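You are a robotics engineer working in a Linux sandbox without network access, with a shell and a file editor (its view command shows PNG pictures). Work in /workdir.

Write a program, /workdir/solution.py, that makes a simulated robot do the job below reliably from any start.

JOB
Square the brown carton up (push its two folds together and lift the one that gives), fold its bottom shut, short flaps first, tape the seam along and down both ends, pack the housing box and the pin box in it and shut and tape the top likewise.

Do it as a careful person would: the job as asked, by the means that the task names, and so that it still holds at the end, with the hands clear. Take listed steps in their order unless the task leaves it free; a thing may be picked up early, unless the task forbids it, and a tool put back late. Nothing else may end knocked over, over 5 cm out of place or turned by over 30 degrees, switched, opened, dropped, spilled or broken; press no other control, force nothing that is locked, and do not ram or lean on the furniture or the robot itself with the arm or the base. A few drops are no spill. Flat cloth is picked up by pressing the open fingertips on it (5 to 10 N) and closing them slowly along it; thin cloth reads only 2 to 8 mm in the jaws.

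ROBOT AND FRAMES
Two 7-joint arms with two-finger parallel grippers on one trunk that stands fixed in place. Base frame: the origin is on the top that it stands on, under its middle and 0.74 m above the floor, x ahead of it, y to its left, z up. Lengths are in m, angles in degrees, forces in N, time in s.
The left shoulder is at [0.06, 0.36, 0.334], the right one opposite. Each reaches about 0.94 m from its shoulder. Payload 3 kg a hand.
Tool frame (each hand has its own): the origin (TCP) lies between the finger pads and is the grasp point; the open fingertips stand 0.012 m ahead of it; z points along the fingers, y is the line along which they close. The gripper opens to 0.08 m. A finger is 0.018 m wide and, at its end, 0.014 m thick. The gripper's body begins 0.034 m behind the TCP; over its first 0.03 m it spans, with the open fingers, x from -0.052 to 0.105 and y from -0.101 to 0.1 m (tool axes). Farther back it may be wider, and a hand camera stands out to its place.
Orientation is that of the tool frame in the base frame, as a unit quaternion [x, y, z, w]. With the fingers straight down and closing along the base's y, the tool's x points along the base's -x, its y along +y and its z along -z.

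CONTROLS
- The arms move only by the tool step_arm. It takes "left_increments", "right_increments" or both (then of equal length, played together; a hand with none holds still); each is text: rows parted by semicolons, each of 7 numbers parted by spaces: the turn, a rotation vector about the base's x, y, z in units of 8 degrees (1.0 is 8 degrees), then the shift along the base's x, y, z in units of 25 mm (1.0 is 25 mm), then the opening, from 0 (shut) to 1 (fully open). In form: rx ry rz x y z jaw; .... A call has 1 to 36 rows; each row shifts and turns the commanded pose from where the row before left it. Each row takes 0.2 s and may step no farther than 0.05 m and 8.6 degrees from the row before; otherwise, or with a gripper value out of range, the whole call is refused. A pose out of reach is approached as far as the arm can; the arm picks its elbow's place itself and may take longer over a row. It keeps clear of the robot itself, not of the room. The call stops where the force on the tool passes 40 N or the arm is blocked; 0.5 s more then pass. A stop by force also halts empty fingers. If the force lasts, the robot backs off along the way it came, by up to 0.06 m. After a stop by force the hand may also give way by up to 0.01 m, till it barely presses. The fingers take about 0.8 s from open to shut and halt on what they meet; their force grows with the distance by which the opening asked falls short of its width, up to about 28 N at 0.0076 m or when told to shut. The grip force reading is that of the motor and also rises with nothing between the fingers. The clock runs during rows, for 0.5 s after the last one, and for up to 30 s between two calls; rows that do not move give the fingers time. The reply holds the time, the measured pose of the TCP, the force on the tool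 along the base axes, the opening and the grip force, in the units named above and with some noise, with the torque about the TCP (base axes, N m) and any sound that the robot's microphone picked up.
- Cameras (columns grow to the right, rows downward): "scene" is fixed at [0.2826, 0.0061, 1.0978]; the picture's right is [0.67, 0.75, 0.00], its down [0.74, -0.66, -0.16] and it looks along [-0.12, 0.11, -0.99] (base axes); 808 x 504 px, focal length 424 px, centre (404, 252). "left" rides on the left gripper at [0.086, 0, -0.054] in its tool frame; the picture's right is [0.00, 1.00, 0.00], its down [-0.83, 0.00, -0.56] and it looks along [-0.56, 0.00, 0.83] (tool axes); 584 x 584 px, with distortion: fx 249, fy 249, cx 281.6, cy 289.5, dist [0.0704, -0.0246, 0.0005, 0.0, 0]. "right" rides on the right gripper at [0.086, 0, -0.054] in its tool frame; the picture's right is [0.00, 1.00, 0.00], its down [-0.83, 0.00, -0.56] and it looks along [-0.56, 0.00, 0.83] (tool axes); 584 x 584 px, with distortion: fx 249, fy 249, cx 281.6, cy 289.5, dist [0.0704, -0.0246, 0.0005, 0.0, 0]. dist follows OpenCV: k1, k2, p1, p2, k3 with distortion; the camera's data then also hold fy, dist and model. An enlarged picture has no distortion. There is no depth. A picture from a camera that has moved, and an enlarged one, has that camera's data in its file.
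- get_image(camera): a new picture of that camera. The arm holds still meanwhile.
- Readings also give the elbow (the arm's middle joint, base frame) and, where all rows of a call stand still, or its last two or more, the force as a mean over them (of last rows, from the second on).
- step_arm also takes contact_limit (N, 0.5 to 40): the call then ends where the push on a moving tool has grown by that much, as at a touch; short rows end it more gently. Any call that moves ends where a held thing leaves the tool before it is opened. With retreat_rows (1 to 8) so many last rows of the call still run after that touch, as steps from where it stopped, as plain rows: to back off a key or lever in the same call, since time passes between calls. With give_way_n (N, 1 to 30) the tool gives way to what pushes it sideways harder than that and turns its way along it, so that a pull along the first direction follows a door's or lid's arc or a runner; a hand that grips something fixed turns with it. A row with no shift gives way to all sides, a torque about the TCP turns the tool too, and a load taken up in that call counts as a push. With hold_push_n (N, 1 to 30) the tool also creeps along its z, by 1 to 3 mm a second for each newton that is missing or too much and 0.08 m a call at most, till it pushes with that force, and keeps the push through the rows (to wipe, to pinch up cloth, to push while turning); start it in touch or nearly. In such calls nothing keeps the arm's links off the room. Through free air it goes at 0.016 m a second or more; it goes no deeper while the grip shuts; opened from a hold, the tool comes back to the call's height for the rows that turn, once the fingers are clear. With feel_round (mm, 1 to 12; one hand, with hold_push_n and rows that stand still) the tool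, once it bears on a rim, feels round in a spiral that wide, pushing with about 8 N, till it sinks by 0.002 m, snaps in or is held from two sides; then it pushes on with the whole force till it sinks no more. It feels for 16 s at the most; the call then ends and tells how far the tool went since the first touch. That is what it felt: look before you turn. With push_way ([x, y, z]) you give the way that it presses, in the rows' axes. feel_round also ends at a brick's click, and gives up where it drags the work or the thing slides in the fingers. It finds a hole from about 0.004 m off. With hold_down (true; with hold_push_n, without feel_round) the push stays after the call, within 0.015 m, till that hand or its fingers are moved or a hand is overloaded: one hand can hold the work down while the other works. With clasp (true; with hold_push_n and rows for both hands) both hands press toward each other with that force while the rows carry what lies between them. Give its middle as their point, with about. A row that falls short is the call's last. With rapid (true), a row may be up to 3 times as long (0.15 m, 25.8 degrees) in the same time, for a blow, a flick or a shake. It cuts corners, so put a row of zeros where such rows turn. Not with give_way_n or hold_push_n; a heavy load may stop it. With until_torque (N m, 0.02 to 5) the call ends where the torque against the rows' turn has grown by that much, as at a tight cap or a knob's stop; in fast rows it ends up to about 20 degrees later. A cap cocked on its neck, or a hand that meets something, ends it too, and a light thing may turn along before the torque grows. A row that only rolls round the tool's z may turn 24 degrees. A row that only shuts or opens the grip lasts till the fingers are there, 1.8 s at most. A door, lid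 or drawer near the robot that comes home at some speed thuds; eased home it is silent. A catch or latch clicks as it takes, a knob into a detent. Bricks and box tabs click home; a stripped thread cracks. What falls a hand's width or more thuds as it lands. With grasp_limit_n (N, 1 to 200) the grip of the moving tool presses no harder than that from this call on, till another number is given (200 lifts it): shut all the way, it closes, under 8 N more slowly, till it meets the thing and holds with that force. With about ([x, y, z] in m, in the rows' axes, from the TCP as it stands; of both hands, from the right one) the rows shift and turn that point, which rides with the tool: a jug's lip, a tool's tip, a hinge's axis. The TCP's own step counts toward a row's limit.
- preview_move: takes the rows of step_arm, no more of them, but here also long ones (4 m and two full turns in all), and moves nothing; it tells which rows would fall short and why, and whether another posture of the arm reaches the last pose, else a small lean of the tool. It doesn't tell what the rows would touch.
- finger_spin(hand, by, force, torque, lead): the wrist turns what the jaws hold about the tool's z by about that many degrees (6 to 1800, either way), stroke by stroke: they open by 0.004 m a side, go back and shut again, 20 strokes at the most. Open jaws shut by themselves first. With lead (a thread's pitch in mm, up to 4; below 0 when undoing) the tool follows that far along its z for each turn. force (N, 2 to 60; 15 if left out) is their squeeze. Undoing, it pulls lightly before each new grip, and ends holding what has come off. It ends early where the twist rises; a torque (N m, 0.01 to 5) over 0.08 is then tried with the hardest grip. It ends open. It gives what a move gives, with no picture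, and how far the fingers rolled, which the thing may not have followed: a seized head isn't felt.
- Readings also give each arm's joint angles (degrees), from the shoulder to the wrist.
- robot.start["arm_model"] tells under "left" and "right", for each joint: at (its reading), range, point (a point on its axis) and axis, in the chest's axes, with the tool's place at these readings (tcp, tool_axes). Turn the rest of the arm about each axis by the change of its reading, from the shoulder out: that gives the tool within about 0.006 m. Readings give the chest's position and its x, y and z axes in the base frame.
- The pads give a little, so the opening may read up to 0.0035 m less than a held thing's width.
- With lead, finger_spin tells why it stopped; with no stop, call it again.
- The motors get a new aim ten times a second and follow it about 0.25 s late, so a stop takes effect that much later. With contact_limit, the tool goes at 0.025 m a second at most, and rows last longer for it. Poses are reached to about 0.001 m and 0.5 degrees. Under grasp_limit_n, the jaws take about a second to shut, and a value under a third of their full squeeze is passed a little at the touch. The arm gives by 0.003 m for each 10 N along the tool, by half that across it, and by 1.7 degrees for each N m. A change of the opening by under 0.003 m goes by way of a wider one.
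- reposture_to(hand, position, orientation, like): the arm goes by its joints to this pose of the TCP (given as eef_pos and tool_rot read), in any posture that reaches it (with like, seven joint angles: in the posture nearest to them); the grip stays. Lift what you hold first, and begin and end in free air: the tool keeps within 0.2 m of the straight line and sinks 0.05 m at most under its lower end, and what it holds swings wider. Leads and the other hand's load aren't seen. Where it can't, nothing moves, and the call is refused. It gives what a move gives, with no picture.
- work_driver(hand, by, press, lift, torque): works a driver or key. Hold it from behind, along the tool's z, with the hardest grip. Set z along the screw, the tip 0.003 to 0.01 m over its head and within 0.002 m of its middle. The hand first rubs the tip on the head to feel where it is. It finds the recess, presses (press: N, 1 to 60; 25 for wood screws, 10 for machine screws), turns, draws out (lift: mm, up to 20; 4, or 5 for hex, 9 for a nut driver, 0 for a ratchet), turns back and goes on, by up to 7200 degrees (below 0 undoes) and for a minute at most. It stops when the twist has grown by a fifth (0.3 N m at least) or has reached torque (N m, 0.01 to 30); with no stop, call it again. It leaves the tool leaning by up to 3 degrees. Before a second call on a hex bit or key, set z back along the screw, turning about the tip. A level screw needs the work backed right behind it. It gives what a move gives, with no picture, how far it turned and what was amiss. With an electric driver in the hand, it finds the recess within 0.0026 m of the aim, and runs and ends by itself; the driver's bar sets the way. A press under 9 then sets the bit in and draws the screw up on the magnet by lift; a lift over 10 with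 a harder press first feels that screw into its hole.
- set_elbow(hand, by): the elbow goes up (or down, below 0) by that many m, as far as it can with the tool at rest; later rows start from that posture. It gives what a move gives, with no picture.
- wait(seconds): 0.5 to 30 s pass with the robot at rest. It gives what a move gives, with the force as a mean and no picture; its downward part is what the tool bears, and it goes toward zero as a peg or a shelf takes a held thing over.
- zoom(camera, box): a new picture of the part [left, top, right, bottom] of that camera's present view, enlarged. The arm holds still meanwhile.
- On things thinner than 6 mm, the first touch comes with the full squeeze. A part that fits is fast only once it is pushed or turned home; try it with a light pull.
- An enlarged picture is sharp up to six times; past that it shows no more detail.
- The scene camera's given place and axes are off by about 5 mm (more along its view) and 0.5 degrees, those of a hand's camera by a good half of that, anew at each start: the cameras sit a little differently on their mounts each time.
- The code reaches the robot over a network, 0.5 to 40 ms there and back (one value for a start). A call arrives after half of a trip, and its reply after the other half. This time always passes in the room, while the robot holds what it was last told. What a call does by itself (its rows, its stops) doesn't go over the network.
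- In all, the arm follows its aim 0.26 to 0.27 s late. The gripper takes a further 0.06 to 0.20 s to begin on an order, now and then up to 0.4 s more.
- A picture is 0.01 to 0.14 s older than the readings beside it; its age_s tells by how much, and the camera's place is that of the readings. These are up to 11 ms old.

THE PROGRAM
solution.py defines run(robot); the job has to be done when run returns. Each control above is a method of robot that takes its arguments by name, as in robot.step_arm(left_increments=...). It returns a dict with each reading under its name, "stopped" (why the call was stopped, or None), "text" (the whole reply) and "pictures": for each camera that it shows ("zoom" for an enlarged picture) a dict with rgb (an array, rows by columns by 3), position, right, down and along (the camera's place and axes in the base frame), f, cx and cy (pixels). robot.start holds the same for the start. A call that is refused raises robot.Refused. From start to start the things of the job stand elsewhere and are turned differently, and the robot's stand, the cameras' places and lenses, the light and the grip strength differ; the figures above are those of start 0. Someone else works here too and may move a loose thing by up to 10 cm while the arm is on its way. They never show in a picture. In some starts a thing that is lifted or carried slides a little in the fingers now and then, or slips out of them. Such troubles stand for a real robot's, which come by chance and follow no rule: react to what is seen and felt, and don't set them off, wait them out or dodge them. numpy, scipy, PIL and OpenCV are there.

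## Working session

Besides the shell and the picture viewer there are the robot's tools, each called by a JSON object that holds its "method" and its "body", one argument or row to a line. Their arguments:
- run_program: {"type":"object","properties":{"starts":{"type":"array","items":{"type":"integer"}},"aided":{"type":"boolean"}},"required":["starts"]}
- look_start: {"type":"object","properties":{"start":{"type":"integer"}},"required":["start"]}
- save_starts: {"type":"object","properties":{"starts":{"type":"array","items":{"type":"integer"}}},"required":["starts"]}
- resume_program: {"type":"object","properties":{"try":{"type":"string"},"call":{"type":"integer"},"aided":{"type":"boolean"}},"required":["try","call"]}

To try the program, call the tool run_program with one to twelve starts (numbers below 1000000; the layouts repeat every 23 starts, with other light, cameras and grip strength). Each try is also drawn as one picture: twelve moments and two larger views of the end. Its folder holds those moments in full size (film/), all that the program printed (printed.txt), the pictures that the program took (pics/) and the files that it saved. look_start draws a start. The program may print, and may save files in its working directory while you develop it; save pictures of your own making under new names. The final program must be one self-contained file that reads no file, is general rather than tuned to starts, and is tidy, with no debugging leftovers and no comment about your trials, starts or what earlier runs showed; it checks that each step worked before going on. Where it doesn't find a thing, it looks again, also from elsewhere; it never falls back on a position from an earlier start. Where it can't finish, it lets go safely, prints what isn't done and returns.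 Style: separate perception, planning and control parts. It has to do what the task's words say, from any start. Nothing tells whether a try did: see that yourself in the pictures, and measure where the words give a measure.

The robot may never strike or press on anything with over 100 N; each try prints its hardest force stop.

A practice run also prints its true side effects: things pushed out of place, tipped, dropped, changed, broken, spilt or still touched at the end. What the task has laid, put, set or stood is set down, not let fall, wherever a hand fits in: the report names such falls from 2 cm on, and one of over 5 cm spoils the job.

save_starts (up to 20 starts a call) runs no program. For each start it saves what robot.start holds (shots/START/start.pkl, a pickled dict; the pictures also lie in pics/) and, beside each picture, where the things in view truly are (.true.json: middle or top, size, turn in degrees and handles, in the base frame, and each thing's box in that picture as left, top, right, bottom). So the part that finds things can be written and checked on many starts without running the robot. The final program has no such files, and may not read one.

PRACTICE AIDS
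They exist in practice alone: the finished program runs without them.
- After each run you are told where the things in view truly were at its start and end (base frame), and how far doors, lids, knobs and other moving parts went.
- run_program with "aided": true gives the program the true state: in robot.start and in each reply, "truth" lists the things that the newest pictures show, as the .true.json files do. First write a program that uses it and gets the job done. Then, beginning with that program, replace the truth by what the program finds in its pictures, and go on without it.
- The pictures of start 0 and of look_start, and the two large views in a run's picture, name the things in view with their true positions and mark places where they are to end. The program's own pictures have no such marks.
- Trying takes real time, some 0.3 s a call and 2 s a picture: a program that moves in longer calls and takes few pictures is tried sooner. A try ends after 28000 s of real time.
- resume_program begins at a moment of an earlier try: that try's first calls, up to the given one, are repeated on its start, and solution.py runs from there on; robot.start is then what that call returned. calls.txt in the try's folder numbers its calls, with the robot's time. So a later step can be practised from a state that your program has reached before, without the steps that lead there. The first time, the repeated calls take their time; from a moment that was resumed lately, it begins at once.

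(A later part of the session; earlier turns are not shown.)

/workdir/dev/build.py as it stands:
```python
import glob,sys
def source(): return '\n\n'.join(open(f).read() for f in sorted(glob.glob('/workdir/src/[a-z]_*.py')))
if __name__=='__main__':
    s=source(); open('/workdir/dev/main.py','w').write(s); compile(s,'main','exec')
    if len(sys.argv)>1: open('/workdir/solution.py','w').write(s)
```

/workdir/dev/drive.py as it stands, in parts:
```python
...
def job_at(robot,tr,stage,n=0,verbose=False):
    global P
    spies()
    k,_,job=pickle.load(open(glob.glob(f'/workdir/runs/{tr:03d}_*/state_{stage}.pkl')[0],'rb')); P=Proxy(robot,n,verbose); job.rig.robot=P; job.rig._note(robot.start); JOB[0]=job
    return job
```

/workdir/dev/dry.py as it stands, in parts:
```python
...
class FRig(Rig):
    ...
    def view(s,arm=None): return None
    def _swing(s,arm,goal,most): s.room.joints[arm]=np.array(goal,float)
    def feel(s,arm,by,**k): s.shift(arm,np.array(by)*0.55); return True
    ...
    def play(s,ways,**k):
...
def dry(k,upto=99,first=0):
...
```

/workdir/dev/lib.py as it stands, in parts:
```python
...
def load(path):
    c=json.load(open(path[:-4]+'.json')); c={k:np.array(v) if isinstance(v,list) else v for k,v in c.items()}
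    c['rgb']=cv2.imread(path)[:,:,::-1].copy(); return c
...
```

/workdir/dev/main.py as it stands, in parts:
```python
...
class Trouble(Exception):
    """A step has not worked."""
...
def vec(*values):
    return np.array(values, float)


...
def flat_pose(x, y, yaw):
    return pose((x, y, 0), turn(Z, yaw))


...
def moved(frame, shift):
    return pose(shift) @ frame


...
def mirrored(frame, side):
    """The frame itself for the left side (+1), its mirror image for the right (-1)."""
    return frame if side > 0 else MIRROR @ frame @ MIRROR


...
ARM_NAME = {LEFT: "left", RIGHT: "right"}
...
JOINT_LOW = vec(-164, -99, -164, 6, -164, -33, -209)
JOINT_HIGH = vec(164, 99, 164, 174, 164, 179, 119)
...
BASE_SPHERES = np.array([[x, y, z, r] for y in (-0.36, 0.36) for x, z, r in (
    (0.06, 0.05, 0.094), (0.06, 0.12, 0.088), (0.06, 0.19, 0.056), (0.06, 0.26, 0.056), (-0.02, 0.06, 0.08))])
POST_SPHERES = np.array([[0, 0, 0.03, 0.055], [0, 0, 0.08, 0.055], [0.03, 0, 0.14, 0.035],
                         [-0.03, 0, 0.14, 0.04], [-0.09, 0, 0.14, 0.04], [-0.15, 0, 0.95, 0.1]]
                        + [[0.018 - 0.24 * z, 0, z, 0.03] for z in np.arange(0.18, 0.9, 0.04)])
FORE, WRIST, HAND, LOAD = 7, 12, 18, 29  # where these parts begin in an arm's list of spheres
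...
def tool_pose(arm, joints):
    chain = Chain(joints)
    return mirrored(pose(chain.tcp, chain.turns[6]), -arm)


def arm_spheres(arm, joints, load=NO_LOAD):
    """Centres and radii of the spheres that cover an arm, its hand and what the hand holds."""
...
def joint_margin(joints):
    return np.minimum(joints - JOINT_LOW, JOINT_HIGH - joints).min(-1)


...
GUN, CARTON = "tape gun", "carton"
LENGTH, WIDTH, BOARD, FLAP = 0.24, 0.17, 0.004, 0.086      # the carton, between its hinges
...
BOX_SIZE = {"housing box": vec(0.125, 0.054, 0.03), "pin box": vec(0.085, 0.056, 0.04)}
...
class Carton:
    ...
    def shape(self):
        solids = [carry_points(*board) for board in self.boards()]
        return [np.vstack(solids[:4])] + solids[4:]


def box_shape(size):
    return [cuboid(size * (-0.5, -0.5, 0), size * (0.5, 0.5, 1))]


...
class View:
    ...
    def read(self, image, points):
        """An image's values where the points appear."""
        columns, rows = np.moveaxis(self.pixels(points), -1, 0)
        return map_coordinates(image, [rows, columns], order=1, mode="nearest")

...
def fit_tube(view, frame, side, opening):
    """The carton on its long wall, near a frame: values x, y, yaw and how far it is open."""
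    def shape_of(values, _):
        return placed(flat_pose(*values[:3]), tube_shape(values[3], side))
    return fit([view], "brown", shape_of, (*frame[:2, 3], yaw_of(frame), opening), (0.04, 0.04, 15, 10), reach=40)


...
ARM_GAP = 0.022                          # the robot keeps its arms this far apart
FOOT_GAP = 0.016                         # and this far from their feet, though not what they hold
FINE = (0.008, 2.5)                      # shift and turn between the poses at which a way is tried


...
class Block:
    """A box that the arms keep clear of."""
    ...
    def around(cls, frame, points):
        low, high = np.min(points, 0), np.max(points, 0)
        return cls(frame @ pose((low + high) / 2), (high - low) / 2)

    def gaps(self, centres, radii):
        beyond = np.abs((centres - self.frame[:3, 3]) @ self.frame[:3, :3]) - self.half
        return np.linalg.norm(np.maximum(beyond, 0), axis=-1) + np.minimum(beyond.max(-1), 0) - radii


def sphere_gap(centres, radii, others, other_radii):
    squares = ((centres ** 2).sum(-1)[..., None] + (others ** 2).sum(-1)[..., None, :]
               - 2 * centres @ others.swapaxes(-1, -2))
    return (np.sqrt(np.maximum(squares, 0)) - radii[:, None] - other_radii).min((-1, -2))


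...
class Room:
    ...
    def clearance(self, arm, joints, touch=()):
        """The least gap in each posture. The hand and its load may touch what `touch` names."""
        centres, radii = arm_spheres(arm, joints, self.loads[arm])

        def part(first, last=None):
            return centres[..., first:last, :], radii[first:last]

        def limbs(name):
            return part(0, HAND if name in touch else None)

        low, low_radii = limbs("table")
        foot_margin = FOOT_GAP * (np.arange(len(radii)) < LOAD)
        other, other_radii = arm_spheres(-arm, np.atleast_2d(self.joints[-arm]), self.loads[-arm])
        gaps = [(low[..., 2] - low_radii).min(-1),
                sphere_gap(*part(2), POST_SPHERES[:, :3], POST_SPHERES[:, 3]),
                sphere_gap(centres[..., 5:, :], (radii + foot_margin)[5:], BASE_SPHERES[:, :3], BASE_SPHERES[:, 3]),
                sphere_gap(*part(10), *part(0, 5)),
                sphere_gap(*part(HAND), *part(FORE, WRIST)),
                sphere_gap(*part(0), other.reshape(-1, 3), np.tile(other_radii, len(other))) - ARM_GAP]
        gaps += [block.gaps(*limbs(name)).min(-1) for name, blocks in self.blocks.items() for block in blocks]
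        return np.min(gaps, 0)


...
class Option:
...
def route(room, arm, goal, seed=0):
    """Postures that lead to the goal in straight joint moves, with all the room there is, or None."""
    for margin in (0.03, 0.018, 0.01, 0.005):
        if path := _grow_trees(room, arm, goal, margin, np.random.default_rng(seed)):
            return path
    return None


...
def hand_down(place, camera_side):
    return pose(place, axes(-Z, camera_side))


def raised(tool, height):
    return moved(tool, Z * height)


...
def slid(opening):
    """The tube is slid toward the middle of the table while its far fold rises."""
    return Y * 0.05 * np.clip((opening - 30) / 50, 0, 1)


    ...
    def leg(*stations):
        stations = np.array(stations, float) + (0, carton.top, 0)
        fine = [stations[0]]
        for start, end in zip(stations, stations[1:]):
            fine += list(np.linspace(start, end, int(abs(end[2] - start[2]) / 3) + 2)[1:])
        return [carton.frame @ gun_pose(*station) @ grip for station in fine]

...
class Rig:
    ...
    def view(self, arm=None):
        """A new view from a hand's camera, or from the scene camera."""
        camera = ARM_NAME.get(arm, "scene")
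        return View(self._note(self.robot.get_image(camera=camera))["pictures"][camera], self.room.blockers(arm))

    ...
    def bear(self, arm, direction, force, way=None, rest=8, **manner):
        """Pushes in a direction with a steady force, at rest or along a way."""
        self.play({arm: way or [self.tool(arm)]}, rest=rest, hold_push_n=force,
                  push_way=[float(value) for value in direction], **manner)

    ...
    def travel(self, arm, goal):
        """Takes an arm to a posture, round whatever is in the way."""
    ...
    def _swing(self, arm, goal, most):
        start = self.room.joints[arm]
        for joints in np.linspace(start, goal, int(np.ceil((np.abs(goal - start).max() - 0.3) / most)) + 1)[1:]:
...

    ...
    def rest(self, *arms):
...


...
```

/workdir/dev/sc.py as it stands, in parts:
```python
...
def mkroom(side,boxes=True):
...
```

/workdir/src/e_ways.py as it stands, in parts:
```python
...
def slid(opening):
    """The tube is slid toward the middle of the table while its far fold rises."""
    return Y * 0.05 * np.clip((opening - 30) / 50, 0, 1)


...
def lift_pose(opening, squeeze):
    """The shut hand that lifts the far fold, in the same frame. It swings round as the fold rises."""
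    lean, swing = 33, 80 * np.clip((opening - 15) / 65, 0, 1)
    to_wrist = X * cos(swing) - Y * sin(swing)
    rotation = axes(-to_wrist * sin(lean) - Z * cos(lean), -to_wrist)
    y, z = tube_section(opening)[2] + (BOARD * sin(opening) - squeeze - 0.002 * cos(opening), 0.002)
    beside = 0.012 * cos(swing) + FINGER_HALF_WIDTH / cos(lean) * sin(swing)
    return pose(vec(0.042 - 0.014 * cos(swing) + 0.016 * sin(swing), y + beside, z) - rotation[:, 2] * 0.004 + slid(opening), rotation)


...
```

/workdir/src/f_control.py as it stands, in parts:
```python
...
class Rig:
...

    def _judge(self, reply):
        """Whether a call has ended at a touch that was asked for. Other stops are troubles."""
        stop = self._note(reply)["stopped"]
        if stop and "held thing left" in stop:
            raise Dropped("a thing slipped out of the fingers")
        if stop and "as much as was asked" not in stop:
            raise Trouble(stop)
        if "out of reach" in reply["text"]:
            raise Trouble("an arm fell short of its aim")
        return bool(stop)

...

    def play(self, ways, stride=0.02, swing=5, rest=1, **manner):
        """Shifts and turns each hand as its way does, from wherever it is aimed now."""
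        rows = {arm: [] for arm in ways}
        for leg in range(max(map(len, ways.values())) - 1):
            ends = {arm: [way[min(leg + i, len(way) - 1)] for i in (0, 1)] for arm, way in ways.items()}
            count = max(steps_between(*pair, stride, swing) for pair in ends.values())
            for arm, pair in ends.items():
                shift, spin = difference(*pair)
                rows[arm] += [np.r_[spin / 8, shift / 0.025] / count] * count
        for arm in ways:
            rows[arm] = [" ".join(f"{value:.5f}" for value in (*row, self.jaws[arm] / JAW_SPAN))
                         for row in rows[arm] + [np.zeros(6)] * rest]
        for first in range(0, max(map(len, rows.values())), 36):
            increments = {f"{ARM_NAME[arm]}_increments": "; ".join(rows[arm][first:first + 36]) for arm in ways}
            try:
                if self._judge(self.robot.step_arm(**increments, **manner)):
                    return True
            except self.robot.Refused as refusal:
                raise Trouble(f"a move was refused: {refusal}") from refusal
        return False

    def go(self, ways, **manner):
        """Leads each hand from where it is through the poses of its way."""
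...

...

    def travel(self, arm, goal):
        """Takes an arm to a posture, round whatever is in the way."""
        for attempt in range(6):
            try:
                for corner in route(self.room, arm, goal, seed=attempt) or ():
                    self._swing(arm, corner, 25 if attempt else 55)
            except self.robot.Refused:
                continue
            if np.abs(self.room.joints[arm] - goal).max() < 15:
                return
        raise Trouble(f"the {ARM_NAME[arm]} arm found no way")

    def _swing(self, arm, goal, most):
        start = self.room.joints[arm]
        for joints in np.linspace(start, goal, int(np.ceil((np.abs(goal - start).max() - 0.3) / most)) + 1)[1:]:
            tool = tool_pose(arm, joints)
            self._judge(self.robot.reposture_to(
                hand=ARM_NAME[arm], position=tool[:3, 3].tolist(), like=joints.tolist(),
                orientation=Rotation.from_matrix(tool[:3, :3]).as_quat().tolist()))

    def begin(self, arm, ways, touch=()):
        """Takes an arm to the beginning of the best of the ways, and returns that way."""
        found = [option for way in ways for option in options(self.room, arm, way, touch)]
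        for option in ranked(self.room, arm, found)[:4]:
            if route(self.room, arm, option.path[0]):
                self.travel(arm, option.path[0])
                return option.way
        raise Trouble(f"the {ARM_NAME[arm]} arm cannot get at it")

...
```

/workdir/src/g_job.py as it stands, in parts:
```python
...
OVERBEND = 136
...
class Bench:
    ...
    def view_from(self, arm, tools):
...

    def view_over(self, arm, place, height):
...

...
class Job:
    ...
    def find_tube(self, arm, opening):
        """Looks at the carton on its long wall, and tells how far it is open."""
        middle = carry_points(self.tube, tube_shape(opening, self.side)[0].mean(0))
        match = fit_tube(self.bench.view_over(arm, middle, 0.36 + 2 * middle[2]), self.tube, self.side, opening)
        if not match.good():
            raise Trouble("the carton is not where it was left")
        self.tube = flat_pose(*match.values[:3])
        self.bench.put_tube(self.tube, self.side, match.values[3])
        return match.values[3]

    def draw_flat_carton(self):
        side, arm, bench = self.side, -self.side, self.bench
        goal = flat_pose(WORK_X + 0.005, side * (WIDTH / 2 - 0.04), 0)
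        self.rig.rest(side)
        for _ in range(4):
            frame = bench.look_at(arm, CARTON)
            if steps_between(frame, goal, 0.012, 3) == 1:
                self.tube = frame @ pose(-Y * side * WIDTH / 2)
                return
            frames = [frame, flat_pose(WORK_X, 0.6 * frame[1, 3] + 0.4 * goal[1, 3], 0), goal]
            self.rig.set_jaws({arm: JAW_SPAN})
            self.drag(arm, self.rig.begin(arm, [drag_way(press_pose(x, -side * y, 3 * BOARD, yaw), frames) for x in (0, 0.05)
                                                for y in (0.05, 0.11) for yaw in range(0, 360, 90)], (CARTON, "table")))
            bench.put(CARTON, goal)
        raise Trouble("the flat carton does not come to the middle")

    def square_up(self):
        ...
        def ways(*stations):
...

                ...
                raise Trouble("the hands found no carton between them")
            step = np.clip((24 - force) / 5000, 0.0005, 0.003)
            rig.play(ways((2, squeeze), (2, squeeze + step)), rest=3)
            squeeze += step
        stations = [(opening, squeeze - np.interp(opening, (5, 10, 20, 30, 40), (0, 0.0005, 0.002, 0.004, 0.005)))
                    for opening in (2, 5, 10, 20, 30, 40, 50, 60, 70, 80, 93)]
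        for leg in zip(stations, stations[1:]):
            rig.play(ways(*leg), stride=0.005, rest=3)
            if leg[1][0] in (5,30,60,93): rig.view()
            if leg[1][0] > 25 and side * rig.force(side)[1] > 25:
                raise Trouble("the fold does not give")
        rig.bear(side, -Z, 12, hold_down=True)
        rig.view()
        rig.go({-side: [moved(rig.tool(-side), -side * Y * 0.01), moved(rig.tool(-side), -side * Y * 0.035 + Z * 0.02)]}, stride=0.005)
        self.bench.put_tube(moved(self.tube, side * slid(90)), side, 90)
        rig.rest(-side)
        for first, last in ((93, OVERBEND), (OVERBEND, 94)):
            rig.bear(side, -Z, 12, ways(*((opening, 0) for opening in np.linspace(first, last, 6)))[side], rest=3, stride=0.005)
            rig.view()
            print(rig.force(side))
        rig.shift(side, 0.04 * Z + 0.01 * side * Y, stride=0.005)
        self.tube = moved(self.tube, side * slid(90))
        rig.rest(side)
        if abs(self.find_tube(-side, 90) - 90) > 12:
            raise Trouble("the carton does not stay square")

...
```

```bash
cd /workdir/dev; cat > cal.py <<'E'
from sc import *
import pickle,glob
def pairs(q):
    C,r=arm_spheres(-1,q); out={}
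    def mn(tag,a,b,c,rr):
        d=np.linalg.norm(C[...,a:b,None,:]-c[...,None,:,:],axis=-1)-r[a:b,None]-rr; f=d.reshape(*d.shape[:-2],-1); k=f.argmin(-1); out[tag]=(f.min(-1),k//len(rr)+a,k%len(rr))
    mn('self',10,None,C[...,:5,:],r[:5]); mn('fold',18,None,C[...,7:12,:],r[7:12]); mn('base',5,None,BASE_SPHERES[:,:3],BASE_SPHERES[:,3])
    return out
if __name__=='__main__':
    Q=np.vstack([pickle.load(open(f,'rb')) for f in glob.glob('/tmp/paths_*.pkl')]); print(len(Q))
    G=pairs(Q); probes=[]
    for tag,(g,i,j) in G.items():
        for key in sorted(set(zip(i[g<0.05],j[g<0.05]))):
            idx=np.where((g<0.05)&(i==key[0])&(j==key[1]))[0]; idx=idx[np.argsort(g[idx])]; ch=[]
            for k in idx:
                if all(np.abs(Q[k]-Q[c])[3:].max()>35 for c in ch): ch.append(k)
            print(tag,int(key[0]),int(key[1]),len(idx),[(round(g[c],3),Q[c].round().astype(int).tolist()) for c in ch[:2]])
            probes+=[(tag,Q[c]) for c in ch[:2]]
    pickle.dump(probes,open('/workdir/dev/probes.pkl','wb'))
E
python3 cal.py
```

```text
8612
self 11 0 141 [(np.float64(0.018), [-95, 87, 74, 164, -74, 95, 68]), (np.float64(0.049), [-41, 40, 82, 158, -72, 42, -75])]
self 11 1 148 [(np.float64(0.016), [104, -44, -63, 171, -56, 49, 93]), (np.float64(0.033), [-90, 12, -14, 169, -105, -11, -14])]
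self 14 0 32 [(np.float64(0.024), [-115, 6, 47, 165, -152, -9, 81])]
self 14 1 28 [(np.float64(0.028), [70, -7, -138, 165, -152, -8, 81])]
self 26 0 7 [(np.float64(0.048), [-16, -18, 21, 149, 19, 131, -41])]
self 27 0 6 [(np.float64(0.049), [-17, -15, 21, 151, 17, 127, -44])]
self 28 0 16 [(np.float64(0.045), [-10, -9, 16, 158, 18, 115, -43])]
base 18 0 20 [(np.float64(0.04), [-32, 24, -42, 157, -140, -12, -102]), (np.float64(0.04), [-66, 20, 19, 161, 121, -14, 20])]
base 18 1 104 [(np.float64(0.038), [43, 29, -34, 161, 75, 101, -8]), (np.float64(0.04), [-21, 22, -52, 157, -145, -16, -96])]
base 18 5 16 [(np.float64(0.046), [46, 51, 31, 100, -38, 40, -82])]
base 18 6 70 [(np.float64(0.036), [36, 41, 40, 114, -42, 40, -86])]
base 22 0 16 [(np.float64(0.023), [-124, 19, 18, 166, -117, -2, -5]), (np.float64(0.031), [80, -19, -150, 163, -154, 2, 80])]
base 22 1 128 [(np.float64(0.022), [-75, 12, -26, 166, -118, -15, 2]), (np.float64(0.03), [-103, 13, 34, 164, -154, -3, 81])]
base 22 5 4 [(np.float64(0.037), [64, 36, 10, 120, -14, 25, 28])]
base 22 6 48 [(np.float64(0.039), [62, 32, 12, 122, -13, 28, 27]), (np.float64(0.047), [16, 62, 65, 109, -68, 60, 23])]
base 23 1 37 [(np.float64(0.022), [-24, 14, -1, 158, 154, -22, -105]), (np.float64(0.039), [59, 17, -50, 167, 74, 100, -98])]
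base 23 5 24 [(np.float64(0.044), [58, 47, 15, 98, -18, 37, 82])]
base 23 6 70 [(np.float64(0.044), [9, 59, 64, 135, -36, 34, -171]), (np.float64(0.047), [57, 43, 16, 100, -17, 40, 82])]
base 25 5 2 [(np.float64(0.05), [13, 81, 73, 110, -87, 71, -37])]
base 25 6 57 [(np.float64(0.036), [20, 81, 77, 95, -82, 76, -55]), (np.float64(0.048), [46, 43, 31, 104, -33, 42, -70])]
base 26 1 24 [(np.float64(0.031), [-10, 3, 16, 158, 16, 102, -45])]
```

```bash
cd /workdir; cat > solution.py <<'E'
import sys; sys.path.insert(0,'/workdir/dev')
import drive,pickle,cal
from main import *
def togap(tag,q,g):
    q=q.copy()
    for _ in range(60):
        f=cal.pairs(q)[tag][0]
        if abs(f-g)<0.0003: return q
        J=(cal.pairs(q+0.1*np.eye(7))[tag][0]-f)/0.1; J[0]=0
        J[((q>JOINT_HIGH-3)&(J*(g-f)>0))|((q<JOINT_LOW+3)&(J*(g-f)<0))]=0
        d=J*(g-f)/(J@J+1e-12); q+=d/max(1,np.abs(d).max()/2)
def run(robot):
    job=drive.job_at(robot,53,3,84); rig=job.rig; rig.robot=robot; arm=1
    rig.rest(1,-1)
    for tag,q in pickle.load(open('/workdir/dev/probes.pkl','rb')):
        if tag=='base' and cal.pairs(q)[tag][2]>4: continue
        line=[togap(tag,q,g) for g in np.r_[0.06,np.arange(0.044,0.002,-0.004)]]
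        line=np.array([l for l in line if l is not None])
        best=None
        for d in range(-300,300,10):
            L=line+vec(d,0,0,0,0,0,0)
            if joint_margin(L).min()<2.5: continue
            C,r=arm_spheres(arm,L)
            g=min([(C[...,2]-r).min(),sphere_gap(C[:,2:],r[2:],POST_SPHERES[:,:3],POST_SPHERES[:,3]).min()-0.03,0.04+0*d]+[b.gaps(C,r).min() for bs in job.room.blocks.values() for b in bs]+[(C[:,5:,0]-r[5:]).min()+0.06])-abs(d)*1e-5
            if best is None or g>best[0]: best=(g,L)
        if best is None or best[0]<0.008: print(tag,q.round(),'skip'); continue
        L=best[1]
        try: rig.travel(arm,L[0])
        except Trouble as e: print(tag,'no way'); continue
        last=None; how='end'
        for l in L[1:]:
            try: rig._swing(arm,l,55)
            except robot.Refused: how='refused'; break
            except Trouble as e: how=str(e); break
            if np.abs(job.room.joints[arm]-l).max()>2.5: how='other'; break
            last=l
        print(tag,[int(v) for v in cal.pairs(l)[tag][1:]],l.round().astype(int).tolist(),how,'at',{k:round(float(v[0]),3) for k,v in cal.pairs(l).items() if v[0]<0.05})
        rig._swing(arm,L[0],55)
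E
```

```text
(no output)
```

{"method": "resume_program", "body": {
  "try": "053_start0",
  "call": 84
}}

```text
start 0: the program ran to its end; ended at 362 s after 153 calls; force stops 0; side effects: none; picture: runs/063_start0/film.png
truly, at the start (base frame, m): housing box middle [0.196, -0.172, 0.015], turned -57.0 degrees; brown carton inside top [0.16, 0.165, 0.089], turned 90.0 degrees; pin box middle [0.043, -0.122, 0.02], turned -80.0 degrees; brown carton back bottom flap middle [0.209, 0.335, 0.012], turned to 0.0 degrees (shut 90.0, open 0.0)
truly, at the end (base frame, m): housing box middle [0.25, -0.267, 0.015], turned -179.0 degrees; brown carton inside top [0.247, -0.042, 0.089], turned 91.0 degrees; pin box middle [0.266, -0.359, 0.02], turned -180.0 degrees; brown carton back wall middle [0.2, 0.127, 0.012], turned to 178.0 degrees (shut 90.0, open 0.0); brown carton back top flap middle [0.106, 0.125, 0.012], turned to 0.0 degrees (shut 90.0, open 0.0); brown carton back bottom flap middle [0.294, 0.129, 0.012], turned to 0.0 degrees (shut 90.0, open 0.0); red tape gun middle [0.086, 0.586, 0.029], turned -170.0 degrees; brown carton front top flap middle [0.109, -0.045, 0.002], turned to 0.0 degrees (shut 90.0, open 0.0); brown carton front bottom flap middle [0.297, -0.041, 0.002], turned to 0.0 degrees (shut 90.0, open 0.0); brown carton left wall middle [0.203, -0.078, 0.009], turned to 2.0 degrees (shut 90.0, open 0.0); brown carton left top flap middle [0.113, -0.08, 0.009], turned to 0.0 degrees (shut 90.0, open 0.0); brown carton left bottom flap middle [0.293, -0.077, 0.008], turned to 0.3 degrees (shut 90.0, open 0.0)
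truly, parts that move: brown carton back bottom flap turns from 90 (shut) to 0 (open) degrees: 0 at the start, 0 to 0 on the way, 0 at the end; brown carton back wall turns from 90 (shut) to 0 (open) degrees: 178 at the start, 178 to 178 on the way, 178 at the end; brown carton front bottom flap turns from 90 (shut) to 0 (open) degrees: 0 at the start, 0 to 0 on the way, 0 at the end; brown carton left bottom flap turns from 90 (shut) to 0 (open) degrees: 0.3 at the start, 0.3 to 0.3 on the way, 0.3 at the end; brown carton left wall turns from 90 (shut) to 0 (open) degrees: 2 at the start, 2 to 2 on the way, 2 at the end; brown carton back top flap turns from 90 (shut) to 0 (open) degrees: 0 at the start, 0 to 0 on the way, 0 at the end; brown carton front top flap turns from 90 (shut) to 0 (open) degrees: 0 at the start, 0 to 0 on the way, 0 at the end; brown carton left top flap turns from 90 (shut) to 0 (open) degrees: 0 at the start, 0 to 0 on the way, 0 at the end
self [11, 0] [-105, 87, 73, 159, -74, 95, 68] other at {'self': 0.044}
self [11, 0] [-41, 40, 82, 162, -72, 42, -75] refused at {'self': 0.028}
self [104. -44. -63. 171. -56.  49.  93.] skip
self [11, 1] [0, 12, -14, 167, -105, -11, -14] other at {'self': 0.044, 'base': 0.038}
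self [14, 0] [-95, 6, 47, 161, -151, -10, 81] other at {'self': 0.044}
self [14, 1] [100, -7, -138, 162, -152, -8, 81] other at {'self': 0.044}
self [26, 0] [-16, -18, 21, 150, 19, 131, -41] other at {'self': 0.044}
self [27, 0] [-17, -15, 21, 152, 17, 128, -44] other at {'self': 0.044}
self [28, 0] [-10, -9, 16, 158, 18, 115, -43] other at {'self': 0.044}
base [18, 0] [18, 24, -42, 156, -140, -12, -102] other at {'base': 0.044}
base [18, 0] [-16, 21, 19, 163, 122, -14, 20] refused at {'base': 0.016}
base [18, 1] [23, 31, -34, 163, 74, 100, -8] refused at {'base': 0.012}
base [18, 1] [29, 23, -52, 160, -145, -17, -97] refused at {'base': 0.012}
base [22, 0] [-54, 20, 18, 167, -117, -2, -5] refused at {'base': 0.012}
base [22, 0] [110, -19, -149, 161, -154, 2, 80] other at {'base': 0.044}
base no way
base [22, 1] [-73, 13, 34, 163, -153, -3, 81] other at {'self': 0.044, 'base': 0.04}
base [23, 1] [-14, 14, -1, 159, 154, -22, -105] refused at {'base': 0.012}
base [23, 1] [39, 17, -50, 167, 74, 100, -98] other at {'base': 0.044}
base [26, 1] [-10, 3, 16, 157, 16, 102, -45] other at {'base': 0.044}
```

```bash
cd /workdir; python3 - <<'E'
s=open('solution.py').read()
s=s.replace("if tag=='base' and cal.pairs(q)[tag][2]>4: continue","if tag=='base': continue")
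s=s.replace("            if np.abs(job.room.joints[arm]-l).max()>2.5: how='other'; break\n","            got=min(got,float(cal.pairs(job.room.joints[arm])[tag][0]))\n").replace("last=None; how='end'","last=None; how='end'; got=1")
s=s.replace("if v[0]<0.05})","if v[0]<0.05},'got',round(got,3),job.room.joints[arm].round().astype(int).tolist())")
s=s.replace("        rig._swing(arm,L[0],55)","        rig.travel(arm,L[0])")
open('solution.py','w').write(s)
E
cat solution.py | tail -18
```

```text
            L=line+vec(d,0,0,0,0,0,0)
            if joint_margin(L).min()<2.5: continue
            C,r=arm_spheres(arm,L)
            g=min([(C[...,2]-r).min(),sphere_gap(C[:,2:],r[2:],POST_SPHERES[:,:3],POST_SPHERES[:,3]).min()-0.03,0.04+0*d]+[b.gaps(C,r).min() for bs in job.room.blocks.values() for b in bs]+[(C[:,5:,0]-r[5:]).min()+0.06])-abs(d)*1e-5
            if best is None or g>best[0]: best=(g,L)
        if best is None or best[0]<0.008: print(tag,q.round(),'skip'); continue
        L=best[1]
        try: rig.travel(arm,L[0])
        except Trouble as e: print(tag,'no way'); continue
        last=None; how='end'; got=1
        for l in L[1:]:
            try: rig._swing(arm,l,55)
            except robot.Refused: how='refused'; break
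            except Trouble as e: how=str(e); break
            got=min(got,float(cal.pairs(job.room.joints[arm])[tag][0]))
            last=l
        print(tag,[int(v) for v in cal.pairs(l)[tag][1:]],l.round().astype(int).tolist(),how,'at',{k:round(float(v[0]),3) for k,v in cal.pairs(l).items() if v[0]<0.05},'got',round(got,3),job.room.joints[arm].round().astype(int).tolist())
        rig.travel(arm,L[0])
```

{"method": "resume_program", "body": {
  "try": "053_start0",
  "call": 84
}}

```text
start 0: the program crashed; ended at 224 s after 53 calls; force stops 0; side effects: none; picture: runs/064_start0/film.png
truly, at the start (base frame, m): housing box middle [0.196, -0.172, 0.015], turned -57.0 degrees; brown carton inside top [0.16, 0.165, 0.089], turned 90.0 degrees; pin box middle [0.043, -0.122, 0.02], turned -80.0 degrees; brown carton back bottom flap middle [0.209, 0.335, 0.012], turned to 0.0 degrees (shut 90.0, open 0.0)
truly, at the end (base frame, m): housing box middle [0.25, -0.267, 0.015], turned -179.0 degrees; brown carton inside top [0.247, -0.042, 0.089], turned 91.0 degrees; pin box middle [0.266, -0.359, 0.02], turned -180.0 degrees; red tape gun middle [0.086, 0.586, 0.029], turned -170.0 degrees; brown carton back bottom flap middle [0.294, 0.129, 0.012], turned to 0.0 degrees (shut 90.0, open 0.0); brown carton back wall middle [0.2, 0.127, 0.012], turned to 178.0 degrees (shut 90.0, open 0.0); brown carton back top flap middle [0.106, 0.125, 0.012], turned to 0.0 degrees (shut 90.0, open 0.0)
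truly, parts that move: brown carton back bottom flap turns from 90 (shut) to 0 (open) degrees: 0 at the start, 0 to 0 on the way, 0 at the end; brown carton back wall turns from 90 (shut) to 0 (open) degrees: 178 at the start, 178 to 178 on the way, 178 at the end; brown carton front bottom flap turns from 90 (shut) to 0 (open) degrees: 0 at the start, 0 to 0 on the way, 0 at the end; brown carton left bottom flap turns from 90 (shut) to 0 (open) degrees: 0.3 at the start, 0.3 to 0.3 on the way, 0.3 at the end; brown carton left wall turns from 90 (shut) to 0 (open) degrees: 2 at the start, 2 to 2 on the way, 2 at the end; brown carton back top flap turns from 90 (shut) to 0 (open) degrees: 0 at the start, 0 to 0 on the way, 0 at the end; brown carton front top flap turns from 90 (shut) to 0 (open) degrees: 0 at the start, 0 to 0 on the way, 0 at the end; brown carton left top flap turns from 90 (shut) to 0 (open) degrees: 0 at the start, 0 to 0 on the way, 0 at the end
self [11, 0] [-105, 87, 74, 162, -74, 95, 68] refused at {'self': 0.024} got 0.027 [-104, 82, 74, 162, -72, 91, 68]
self [11, 0] [-41, 40, 82, 162, -72, 42, -75] refused at {'self': 0.028} got 0.03 [-42, 39, 83, 161, -72, 41, -75]
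self [104. -44. -63. 171. -56.  49.  93.] skip
self [11, 1] [0, 12, -14, 170, -105, -11, -14] refused at {'self': 0.028, 'base': 0.015} got 0.035 [-1, 12, -13, 169, -106, -11, -12]
self [14, 0] [-95, 6, 48, 168, -152, -9, 81] refused at {'self': 0.008, 'base': 0.013} got 0.012 [-93, 4, 42, 169, -141, -9, 66]
Traceback (most recent call last):
  File "solution.py", line 38, in run
    rig.travel(arm,L[0])
    ~~~~~~~~~~^^^^^^^^^^
  File "/workdir/dev/main.py", line 1070, in travel
    raise Trouble(f"the {ARM_NAME[arm]} arm found no way")
main.Trouble: the left arm found no way
```

```bash
cd /workdir
python3 - <<'E'
p='src/d_plan.py'; s=open(p).read()
s=s.replace('''FOOT_GAP = 0.016                         # and this far from their feet, though not what they hold
''','''FOOT_GAP = 0.016                         # and this far from their feet, though not what they hold
SHOULDER_GAP, BULGE_GAP = 0.012, 0.028   # and a wrist, and the forearm's bulge, this far from the shoulder
''')
s=s.replace('''        foot_margin = FOOT_GAP * (np.arange(len(radii)) < LOAD)
''','''        index = np.arange(len(radii))
        foot_margin = FOOT_GAP * (index < LOAD)
        shoulder_margin = np.where(index <= WRIST, BULGE_GAP, SHOULDER_GAP) * (index < LOAD)
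''')
s=s.replace("sphere_gap(*part(10), *part(0, 5)),","sphere_gap(centres[..., 10:, :], (radii + shoulder_margin)[10:], *part(0, 5)),")
open(p,'w').write(s)
E
python3 dev/build.py; cd dev; cat > s11.py <<'E'
from sc import *
import main
for side in (1,):
  room=mkroom(side,False); room.blocks.update(h=[Block.around(flat_pose(0.25,-side*0.268,0),box_shape(BOX_SIZE['housing box'])[0])])
  for ty in (-0.04,-0.055,-0.07):
    for dx in (0,0.008):
        tube=flat_pose(0.205,ty*side,0)
        def P(h,o,s): return tube@mirrored(moved(h(o,s),vec(dx,(-ty-0.04)*np.clip((o-30)/50,0,1),0)),side)
        st=[(2,-0.015)]+[(o,0) for o in range(2,93,10)]
        w={-side:[P(stop_pose,*s) for s in st],side:[P(lift_pose,*s) for s in st+[(o,0) for o in (105,120,135)]]}
        print(side,ty,dx)
        for arm in w: print('    ',best(room,arm,[raised(w[arm][0],0.05)]+w[arm],(CARTON,'table')))
E
python3 s11.py
```

```text
1 -0.04 0
     0.73 n4 [24, 14, 31, 154, 151, -15, -186]->[35, 18, 24, 152, 146, -13, -178] jm:13.428 dex:0.038 h:0.022
     0.45 n0 [-64, -30, 98, 167, 52, 60, -21]->[-44, -39, 107, 134, 26, 70, -40] jm:7.230 dex:0.064 base:0.034 htab:0.027
1 -0.04 0.008
     0.73 n5 [23, 15, 31, 153, 150, -16, -188]->[34, 19, 24, 151, 146, -13, -180] jm:13.581 dex:0.039 h:0.022
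     0.52 n1 [-67, -29, 99, 166, 50, 59, -20]->[-46, -38, 109, 134, 25, 70, -40] jm:8.261 dex:0.061 htab:0.027
1 -0.055 0
     0.73 n5 [22, 13, 31, 156, 151, -14, -189]->[36, 18, 23, 152, 147, -13, -180] jm:12.934 dex:0.034 h:0.022
     0.50 n1 [-63, -29, 98, 166, 53, 60, -19]->[-44, -38, 108, 134, 25, 70, -39] jm:8.003 dex:0.062 htab:0.027
1 -0.055 0.008
     0.73 n4 [21, 14, 31, 155, 151, -15, -191]->[34, 19, 23, 151, 147, -13, -181] jm:13.107 dex:0.036 h:0.022
     0.58 n1 [-65, -30, 99, 165, 52, 61, -19]->[-46, -38, 108, 134, 25, 70, -40] jm:9.303 dex:0.066 htab:0.027
1 -0.07 0
     0.50 n0 [3, 14, 53, 162, 131, -14, -166]->[26, 19, 37, 157, 126, -14, -155] jm:9.346 dex:0.014 h:0.013
     0.58 n1 [-61, -31, 99, 165, 55, 63, -18]->[-44, -39, 107, 134, 26, 70, -40] jm:9.277 dex:0.070 htab:0.027
1 -0.07 0.008
     0.50 n0 [2, 15, 53, 161, 130, -15, -167]->[23, 20, 39, 156, 125, -15, -156] jm:10.375 dex:0.016 h:0.013
     0.63 n2 [-64, -29, 100, 164, 52, 60, -17]->[-46, -37, 109, 134, 24, 69, -39] jm:10.145 dex:0.064 htab:0.027
```

```bash
cd /workdir; python3 - <<'E'
p='src/f_control.py'; s=open(p).read()
a=s.index('    def travel('); b=s.index('    def begin(')
s=s[:a]+'''    def travel(self, arm, goal):
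        """Takes an arm to a posture, round whatever is in the way."""
        for attempt in range(6):
            for corner in route(self.room, arm, goal, seed=attempt) or ():
                if not self._swing(arm, corner, 20 if attempt else 55):
                    break
            if np.abs(self.room.joints[arm] - goal).max() < 12:
                return
        raise Trouble(f"the {ARM_NAME[arm]} arm found no way")

    def _swing(self, arm, goal, most):
        """A straight joint move in pieces. Where a piece is refused, the tool alone is led a little on."""
        start = self.room.joints[arm]
        for joints in np.linspace(start, goal, int(np.ceil((np.abs(goal - start).max() - 0.3) / most)) + 1)[1:]:
            tool = tool_pose(arm, joints)
            try:
                self._judge(self.robot.reposture_to(
                    hand=ARM_NAME[arm], position=tool[:3, 3].tolist(), like=joints.tolist(),
                    orientation=Rotation.from_matrix(tool[:3, :3]).as_quat().tolist()))
            except self.robot.Refused:
                line = np.linspace(self.room.joints[arm], joints, 6)[1:]
                self.go({arm: [tool_pose(arm, q) for q in line if np.abs(q - self.room.joints[arm]).max() <= 20]}, exact=False)
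                return False
        return True

'''+s[b:]
s=s.replace("def _judge(self, reply):","def _judge(self, reply, exact=True):").replace('if "out of reach" in reply["text"]:','if exact and "out of reach" in reply["text"]:')
s=s.replace("def play(self, ways, stride=0.02, swing=5, rest=1, **manner):","def play(self, ways, stride=0.02, swing=5, rest=1, exact=True, **manner):")
s=s.replace("self._judge(self.robot.step_arm(**increments, **manner))","self._judge(self.robot.step_arm(**increments, **manner), exact)")
open(p,'w').write(s)
p='src/e_ways.py'; s=open(p).read()
s=s.replace("return Y * 0.05 * np.clip","return Y * 0.06 * np.clip").replace("vec(0.042 - 0.014","vec(0.046 - 0.014")
open(p,'w').write(s)
p='src/g_job.py'; s=open(p).read()
s=s.replace("side * (WIDTH / 2 - 0.04), 0)","side * (WIDTH / 2 - 0.055), 0)")
open(p,'w').write(s)
p='dev/dry.py'; s=open(p).read()
s=s.replace("s.room.joints[arm]=np.array(goal,float)","s.room.joints[arm]=np.array(goal,float); return True")
open(p,'w').write(s)
E
python3 dev/build.py; cat > solution.py <<'E'
import sys; sys.path.insert(0,'/workdir/dev')
import drive
def run(robot): drive.run(robot,resume=(53,3),until=5)
E
```

```text
(no output)
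```

{"method": "resume_program", "body": {
  "try": "053_start0",
  "call": 84,
  "aided": true
}}

```text
start 0: the program ran to its end; ended at 255 s after 48 calls; force stops 0; side effects: none; picture: runs/065_start0/film.png
truly, at the start (base frame, m): housing box middle [0.196, -0.172, 0.015], turned -57.0 degrees; brown carton inside top [0.16, 0.165, 0.089], turned 90.0 degrees; pin box middle [0.043, -0.122, 0.02], turned -80.0 degrees; brown carton back bottom flap middle [0.209, 0.335, 0.012], turned to 0.0 degrees (shut 90.0, open 0.0)
truly, at the end (base frame, m): housing box middle [0.25, -0.267, 0.015], turned -179.0 degrees; pin box middle [0.266, -0.359, 0.02], turned -180.0 degrees; brown carton back wall middle [0.203, 0.083, 0.175], turned to 88.5 degrees (shut 90.0, open 0.0); brown carton back top flap middle [0.109, 0.08, 0.175], turned to 0.0 degrees (shut 90.0, open 0.0); brown carton back bottom flap middle [0.297, 0.087, 0.174], turned to 1.6 degrees (shut 90.0, open 0.0)
truly, parts that move: brown carton back bottom flap turns from 90 (shut) to 0 (open) degrees: 0 at the start, 0 to 2.7 on the way, 1.6 at the end; brown carton back wall turns from 90 (shut) to 0 (open) degrees: 178 at the start, 45 to 178 on the way, 88.5 at the end; brown carton front bottom flap turns from 90 (shut) to 0 (open) degrees: 0 at the start, 0 to 0.8 on the way, 0.8 at the end; brown carton left bottom flap turns from 90 (shut) to 0 (open) degrees: 0.3 at the start, -0.4 to 0.3 on the way, -0.4 at the end; brown carton left wall turns from 90 (shut) to 0 (open) degrees: 2 at the start, 2 to 135 on the way, 118.8 at the end; brown carton back top flap turns from 90 (shut) to 0 (open) degrees: 0 at the start, 0 to 0 on the way, 0 at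 the end; brown carton front top flap turns from 90 (shut) to 0 (open) degrees: 0 at the start, 0 to 0.8 on the way, 0.8 at the end; brown carton left top flap turns from 90 (shut) to 0 (open) degrees: 0 at the start, 0 to 0 on the way, 0 at the end
== 3 square the carton up call 84 t 164
   [102|pic1] scene fB:0 fT:0 inside:[0.247, -0.039, 0.089],91.0 kB:0 kT:0 kW:175 lB:0 lT:0 lW:5
   [106|pic2] scene fB:0 fT:0 inside:[0.248, -0.036, 0.089],91.0 kB:0 kT:0 kW:150 lB:0 lT:0 lW:30
   [110|pic3] scene fB:0 fT:0 inside:[0.248, -0.02, 0.098],90.0 kB:0 kT:0 kW:130 lB:0 lT:0 lW:50 rT:-0
   [114|pic4] scene fB:0 fT:1 inside:[0.245, 0.01, 0.089],89.0 kB:0 kT:0 kW:94 lB:0 lT:0 lW:86 rT:-0
   [116|pic5] scene fB:0 fT:1 inside:[0.245, 0.01, 0.088],89.0 kB:0 kT:0 kW:94 lB:0 lT:0 lW:86 rT:-0
   [124|pic6] scene fB:0 fT:1 inside:[0.241, 0.008, 0.089],90.0 kB:0 kT:0 kW:45 lB:0 lT:0 lW:135 rB:2 rT:-0 rW:135
[ 0.5  2.4 10.7]
   [126|pic7] scene fB:1 fT:1 inside:[0.242, 0.095, 0.089],95.0 kB:3 kT:0 kW:45 lB:-0 lT:0 lW:135 rB:1 rT:-0 rW:135
[ 0.1 -1.   9.9]
   [132|pic8] fit_tube [0.207, 0.117, 1.738, 104.128] a0.92 v1.00 | kB:2 kT:0 kW:88
FAILED Traceback (most recent call last):
  File "/workdir/dev/drive.py", line 67, in run
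    print(f'== {i} {steps[i][0]} call {P.n} t {P.t:.0f}'); QUIET[0]=i==0; steps[i][1]() if once else job.attempt(steps[i][1])
                                                                          ~~~~~~~~~~~^^
  File "/workdir/dev/main.py", line 1376, in square_up
    raise Trouble("the carton does not stay square")
main.Trouble: the carton does not stay square
```

```bash
cd /workdir
python3 - <<'E'
p='src/g_job.py'; s=open(p).read()
a=s.index("        for first, last in ((93, OVERBEND)"); b=s.index("        self.tube = moved(self.tube, side * slid(90))")
s=s[:a]+'''        arc = ways(*((opening, 0) for opening in np.linspace(93, OVERBEND, 7)))[side]
        rig.bear(side, -Z, 12, arc, rest=3, stride=0.005)
        rig.view()
        rig.play({side: [arc[-1], *(raised(tool, 0.008) for tool in arc[::-1]), raised(arc[0], 0.05)]}, stride=0.005)
        rig.view()
'''+s[b:]
s=s.replace('''        match = fit_tube(self.bench.view_over(arm, middle, 0.36 + 2 * middle[2]), self.tube, self.side, opening)
''','''        tools = [hand_down((x, middle[1] + y, 0.39), X) for x in (0.33, 0.37) for y in (0, arm * 0.04)]
        match = fit_tube(self.bench.view_from(arm, tools), self.tube, self.side, opening)
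''')
s=s.replace("            if leg[1][0] in (5,30,60,93): rig.view()\n","").replace("hold_down=True)\n        rig.view()\n","hold_down=True)\n")
open(p,'w').write(s)
E
python3 dev/build.py
```

```text
(no output)
```

{"method": "resume_program", "body": {
  "try": "053_start0",
  "call": 84,
  "aided": true
}}

```text
start 0: the program ran to its end; ended at 249 s after 42 calls; force stops 0; side effects: none; picture: runs/066_start0/film.png
truly, at the start (base frame, m): housing box middle [0.196, -0.172, 0.015], turned -57.0 degrees; brown carton inside top [0.16, 0.165, 0.089], turned 90.0 degrees; pin box middle [0.043, -0.122, 0.02], turned -80.0 degrees; brown carton back bottom flap middle [0.209, 0.335, 0.012], turned to 0.0 degrees (shut 90.0, open 0.0)
truly, at the end (base frame, m): housing box middle [0.25, -0.267, 0.015], turned -179.0 degrees; pin box middle [0.266, -0.359, 0.02], turned -180.0 degrees; brown carton back bottom flap middle [0.292, 0.034, 0.171], turned to 1.4 degrees (shut 90.0, open 0.0); brown carton back wall middle [0.198, 0.036, 0.172], turned to 101.2 degrees (shut 90.0, open 0.0); brown carton right bottom flap middle [0.29, 0.138, 0.087], turned to 1.5 degrees (shut 90.0, open 0.0); brown carton left bottom flap middle [0.285, -0.104, 0.087], turned to 0.3 degrees (shut 90.0, open 0.0); brown carton back top flap middle [0.104, 0.038, 0.172], turned to 0.0 degrees (shut 90.0, open 0.0); brown carton right wall middle [0.2, 0.141, 0.087], turned to 78.8 degrees (shut 90.0, open 0.0); brown carton left wall middle [0.195, -0.102, 0.087], turned to 78.8 degrees (shut 90.0, open 0.0); brown carton front bottom flap middle [0.291, 0.001, 0.002], turned to 0.1 degrees (shut 90.0, open 0.0); brown carton right top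 flap middle [0.11, 0.143, 0.087], turned to -0.0 degrees (shut 90.0, open 0.0); brown carton left top flap middle [0.106, -0.101, 0.087], turned to 0.0 degrees (shut 90.0, open 0.0)
truly, parts that move: brown carton back bottom flap turns from 90 (shut) to 0 (open) degrees: 0 at the start, 0 to 1.4 on the way, 1.4 at the end; brown carton back wall turns from 90 (shut) to 0 (open) degrees: 178 at the start, 45 to 178 on the way, 101.2 at the end; brown carton front bottom flap turns from 90 (shut) to 0 (open) degrees: 0 at the start, 0 to 0.2 on the way, 0.1 at the end; brown carton left bottom flap turns from 90 (shut) to 0 (open) degrees: 0.3 at the start, 0.3 to 0.3 on the way, 0.3 at the end; brown carton left wall turns from 90 (shut) to 0 (open) degrees: 2 at the start, 2 to 135 on the way, 78.8 at the end; brown carton back top flap turns from 90 (shut) to 0 (open) degrees: 0 at the start, 0 to 0 on the way, 0 at the end; brown carton front top flap turns from 90 (shut) to 0 (open) degrees: 0 at the start, 0 to 0.7 on the way, 0.7 at the end; brown carton left top flap turns from 90 (shut) to 0 (open) degrees: 0 at the start, 0 to 0 on the way, 0 at the end
== 3 square the carton up call 84 t 164
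   [118|pic1] scene fB:0 fT:1 inside:[0.242, 0.006, 0.088],90.0 kB:1 kT:0 kW:45 lB:0 lT:0 lW:135 rB:2 rT:-0 rW:135
   [121|pic2] scene fB:0 fT:1 inside:[0.242, 0.002, 0.089],89.0 kB:1 kT:0 kW:101 lB:0 lT:0 lW:79 rT:-0
   [126|pic3] fit_tube [0.194, -0.008, -1.179, 72.479] a0.64 v0.88 | fB:0 kB:1 kT:0 kW:101 lB:0 lT:0 lW:79 rB:2 rT:-0 rW:79
FAILED   File "/workdir/dev/drive.py", line 67, in run
    print(f'== {i} {steps[i][0]} call {P.n} t {P.t:.0f}'); QUIET[0]=i==0; steps[i][1]() if once else job.attempt(steps[i][1])
                                                                          ~~~~~~~~~~~^^
  File "/workdir/dev/main.py", line 1374, in square_up
    if abs(self.find_tube(-side, 90) - 90) > 12:
           ~~~~~~~~~~~~~~^^^^^^^^^^^
  File "/workdir/dev/main.py", line 1314, in find_tube
    raise Trouble("the carton is not where it was left")
main.Trouble: the carton is not where it was left
```

```bash
cd /workdir/runs; for r in 027 028 029 030 031 032 033 034 035 036; do echo $r $(grep -o ' [lr]w:[0-9.]*\| kw:[0-9.]*' ${r}_*/printed.txt | tr -d '\n' | cut -c1-400); done; cat 028_start0/printed.txt | cut -c1-220 | head -30
```

```text
027 kw:90.0 lw:90.0 rw:90.0 kw:90.1 lw:89.9 rw:89.9 kw:91.0 lw:89.0 rw:89.0 kw:93.2 lw:86.8 rw:86.8 kw:100.9 lw:79.1 rw:79.1 kw:101.8 lw:78.2 rw:78.2 kw:102.8 lw:77.2 rw:77.2 kw:102.8 lw:77.2 rw:77.2
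028 kw:102.6 lw:77.4 rw:77.4 kw:102.6 lw:77.4 rw:77.4 kw:102.6 lw:77.4 rw:77.4
029
030
031
032
033
034
035
036
[1] down l F[-0.1  7.6  2.4] e[-0. -2.  1.] q[70, 31, -54, 164, 83, 114, -103] r F[-0.3 -8.8  0.6] e[-2.  1.  1.] q[78, 37, -59, 164, 85, 120, -104] 
     C:[0.286, -0.017, 0.138],90.0,90 fBf:-0.0 ftf:0.5 kBf:-0.4 ktf:0.8 kw:102.6 lBf:1.0 ltf:0.2 lw:77.4 rBf:-0.0 rtf:-0.0 rw:77.4
[3] off l F[0.  0.2 0.1] e[ 0. -4.  1.] q[66, 33, -55, 163, 77, 115, -106] r F[ 0.2 -0.5 -0.4] e[-1.  2.  2.] q[73, 40, -60, 163, 79, 122, -108] 
     C:[0.286, -0.016, 0.137],90.0,90 fBf:-0.0 ftf:0.5 kBf:-0.4 ktf:0.8 kw:102.6 lBf:1.0 ltf:0.2 lw:77.4 rBf:-0.0 rtf:-0.0 rw:77.4
     C:[0.286, -0.016, 0.137],90.0,90 fBf:-0.0 ftf:0.5 kBf:-0.4 ktf:0.8 kw:102.6 lBf:1.0 ltf:0.2 lw:77.4 rBf:-0.0 rtf:-0.0 rw:77.4
    C {'centre': [0.286, -0.016, 0.137], 'yaw': 90.0, 'tilt': 90}
    C inside {'top': [0.199, -0.017, 0.181], 'yaw': 90.0}
    C right wall {'centre': [0.2, 0.123, 0.137], 'now': 77.4}
    C left wall {'centre': [0.201, -0.12, 0.137], 'now': 77.4}
    C right bottom flap {'centre': [0.2, 0.123, 0.226], 'now': -0.0}
    C left bottom flap {'centre': [0.201, -0.12, 0.226], 'now': 1.0}
    C right top flap {'centre': [0.2, 0.123, 0.047], 'now': -0.0}
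    C left top flap {'centre': [0.201, -0.12, 0.047], 'now': 0.2}
    C back wall {'centre': [0.116, 0.019, 0.137], 'now': 102.6}
    C front bottom flap {'centre': [0.286, -0.016, 0.23], 'now': -0.0}
    C back bottom flap {'centre': [0.116, 0.019, 0.23], 'now': -0.4}
    C front top flap {'centre': [0.285, -0.016, 0.043], 'now': 0.5}
    C back top flap {'centre': [0.116, 0.019, 0.043], 'now': 0.8}
    C {'centre': [0.286, -0.016, 0.137], 'yaw': 90.0, 'tilt': 90}
    C inside {'top': [0.199, -0.017, 0.181], 'yaw': 90.0}
```

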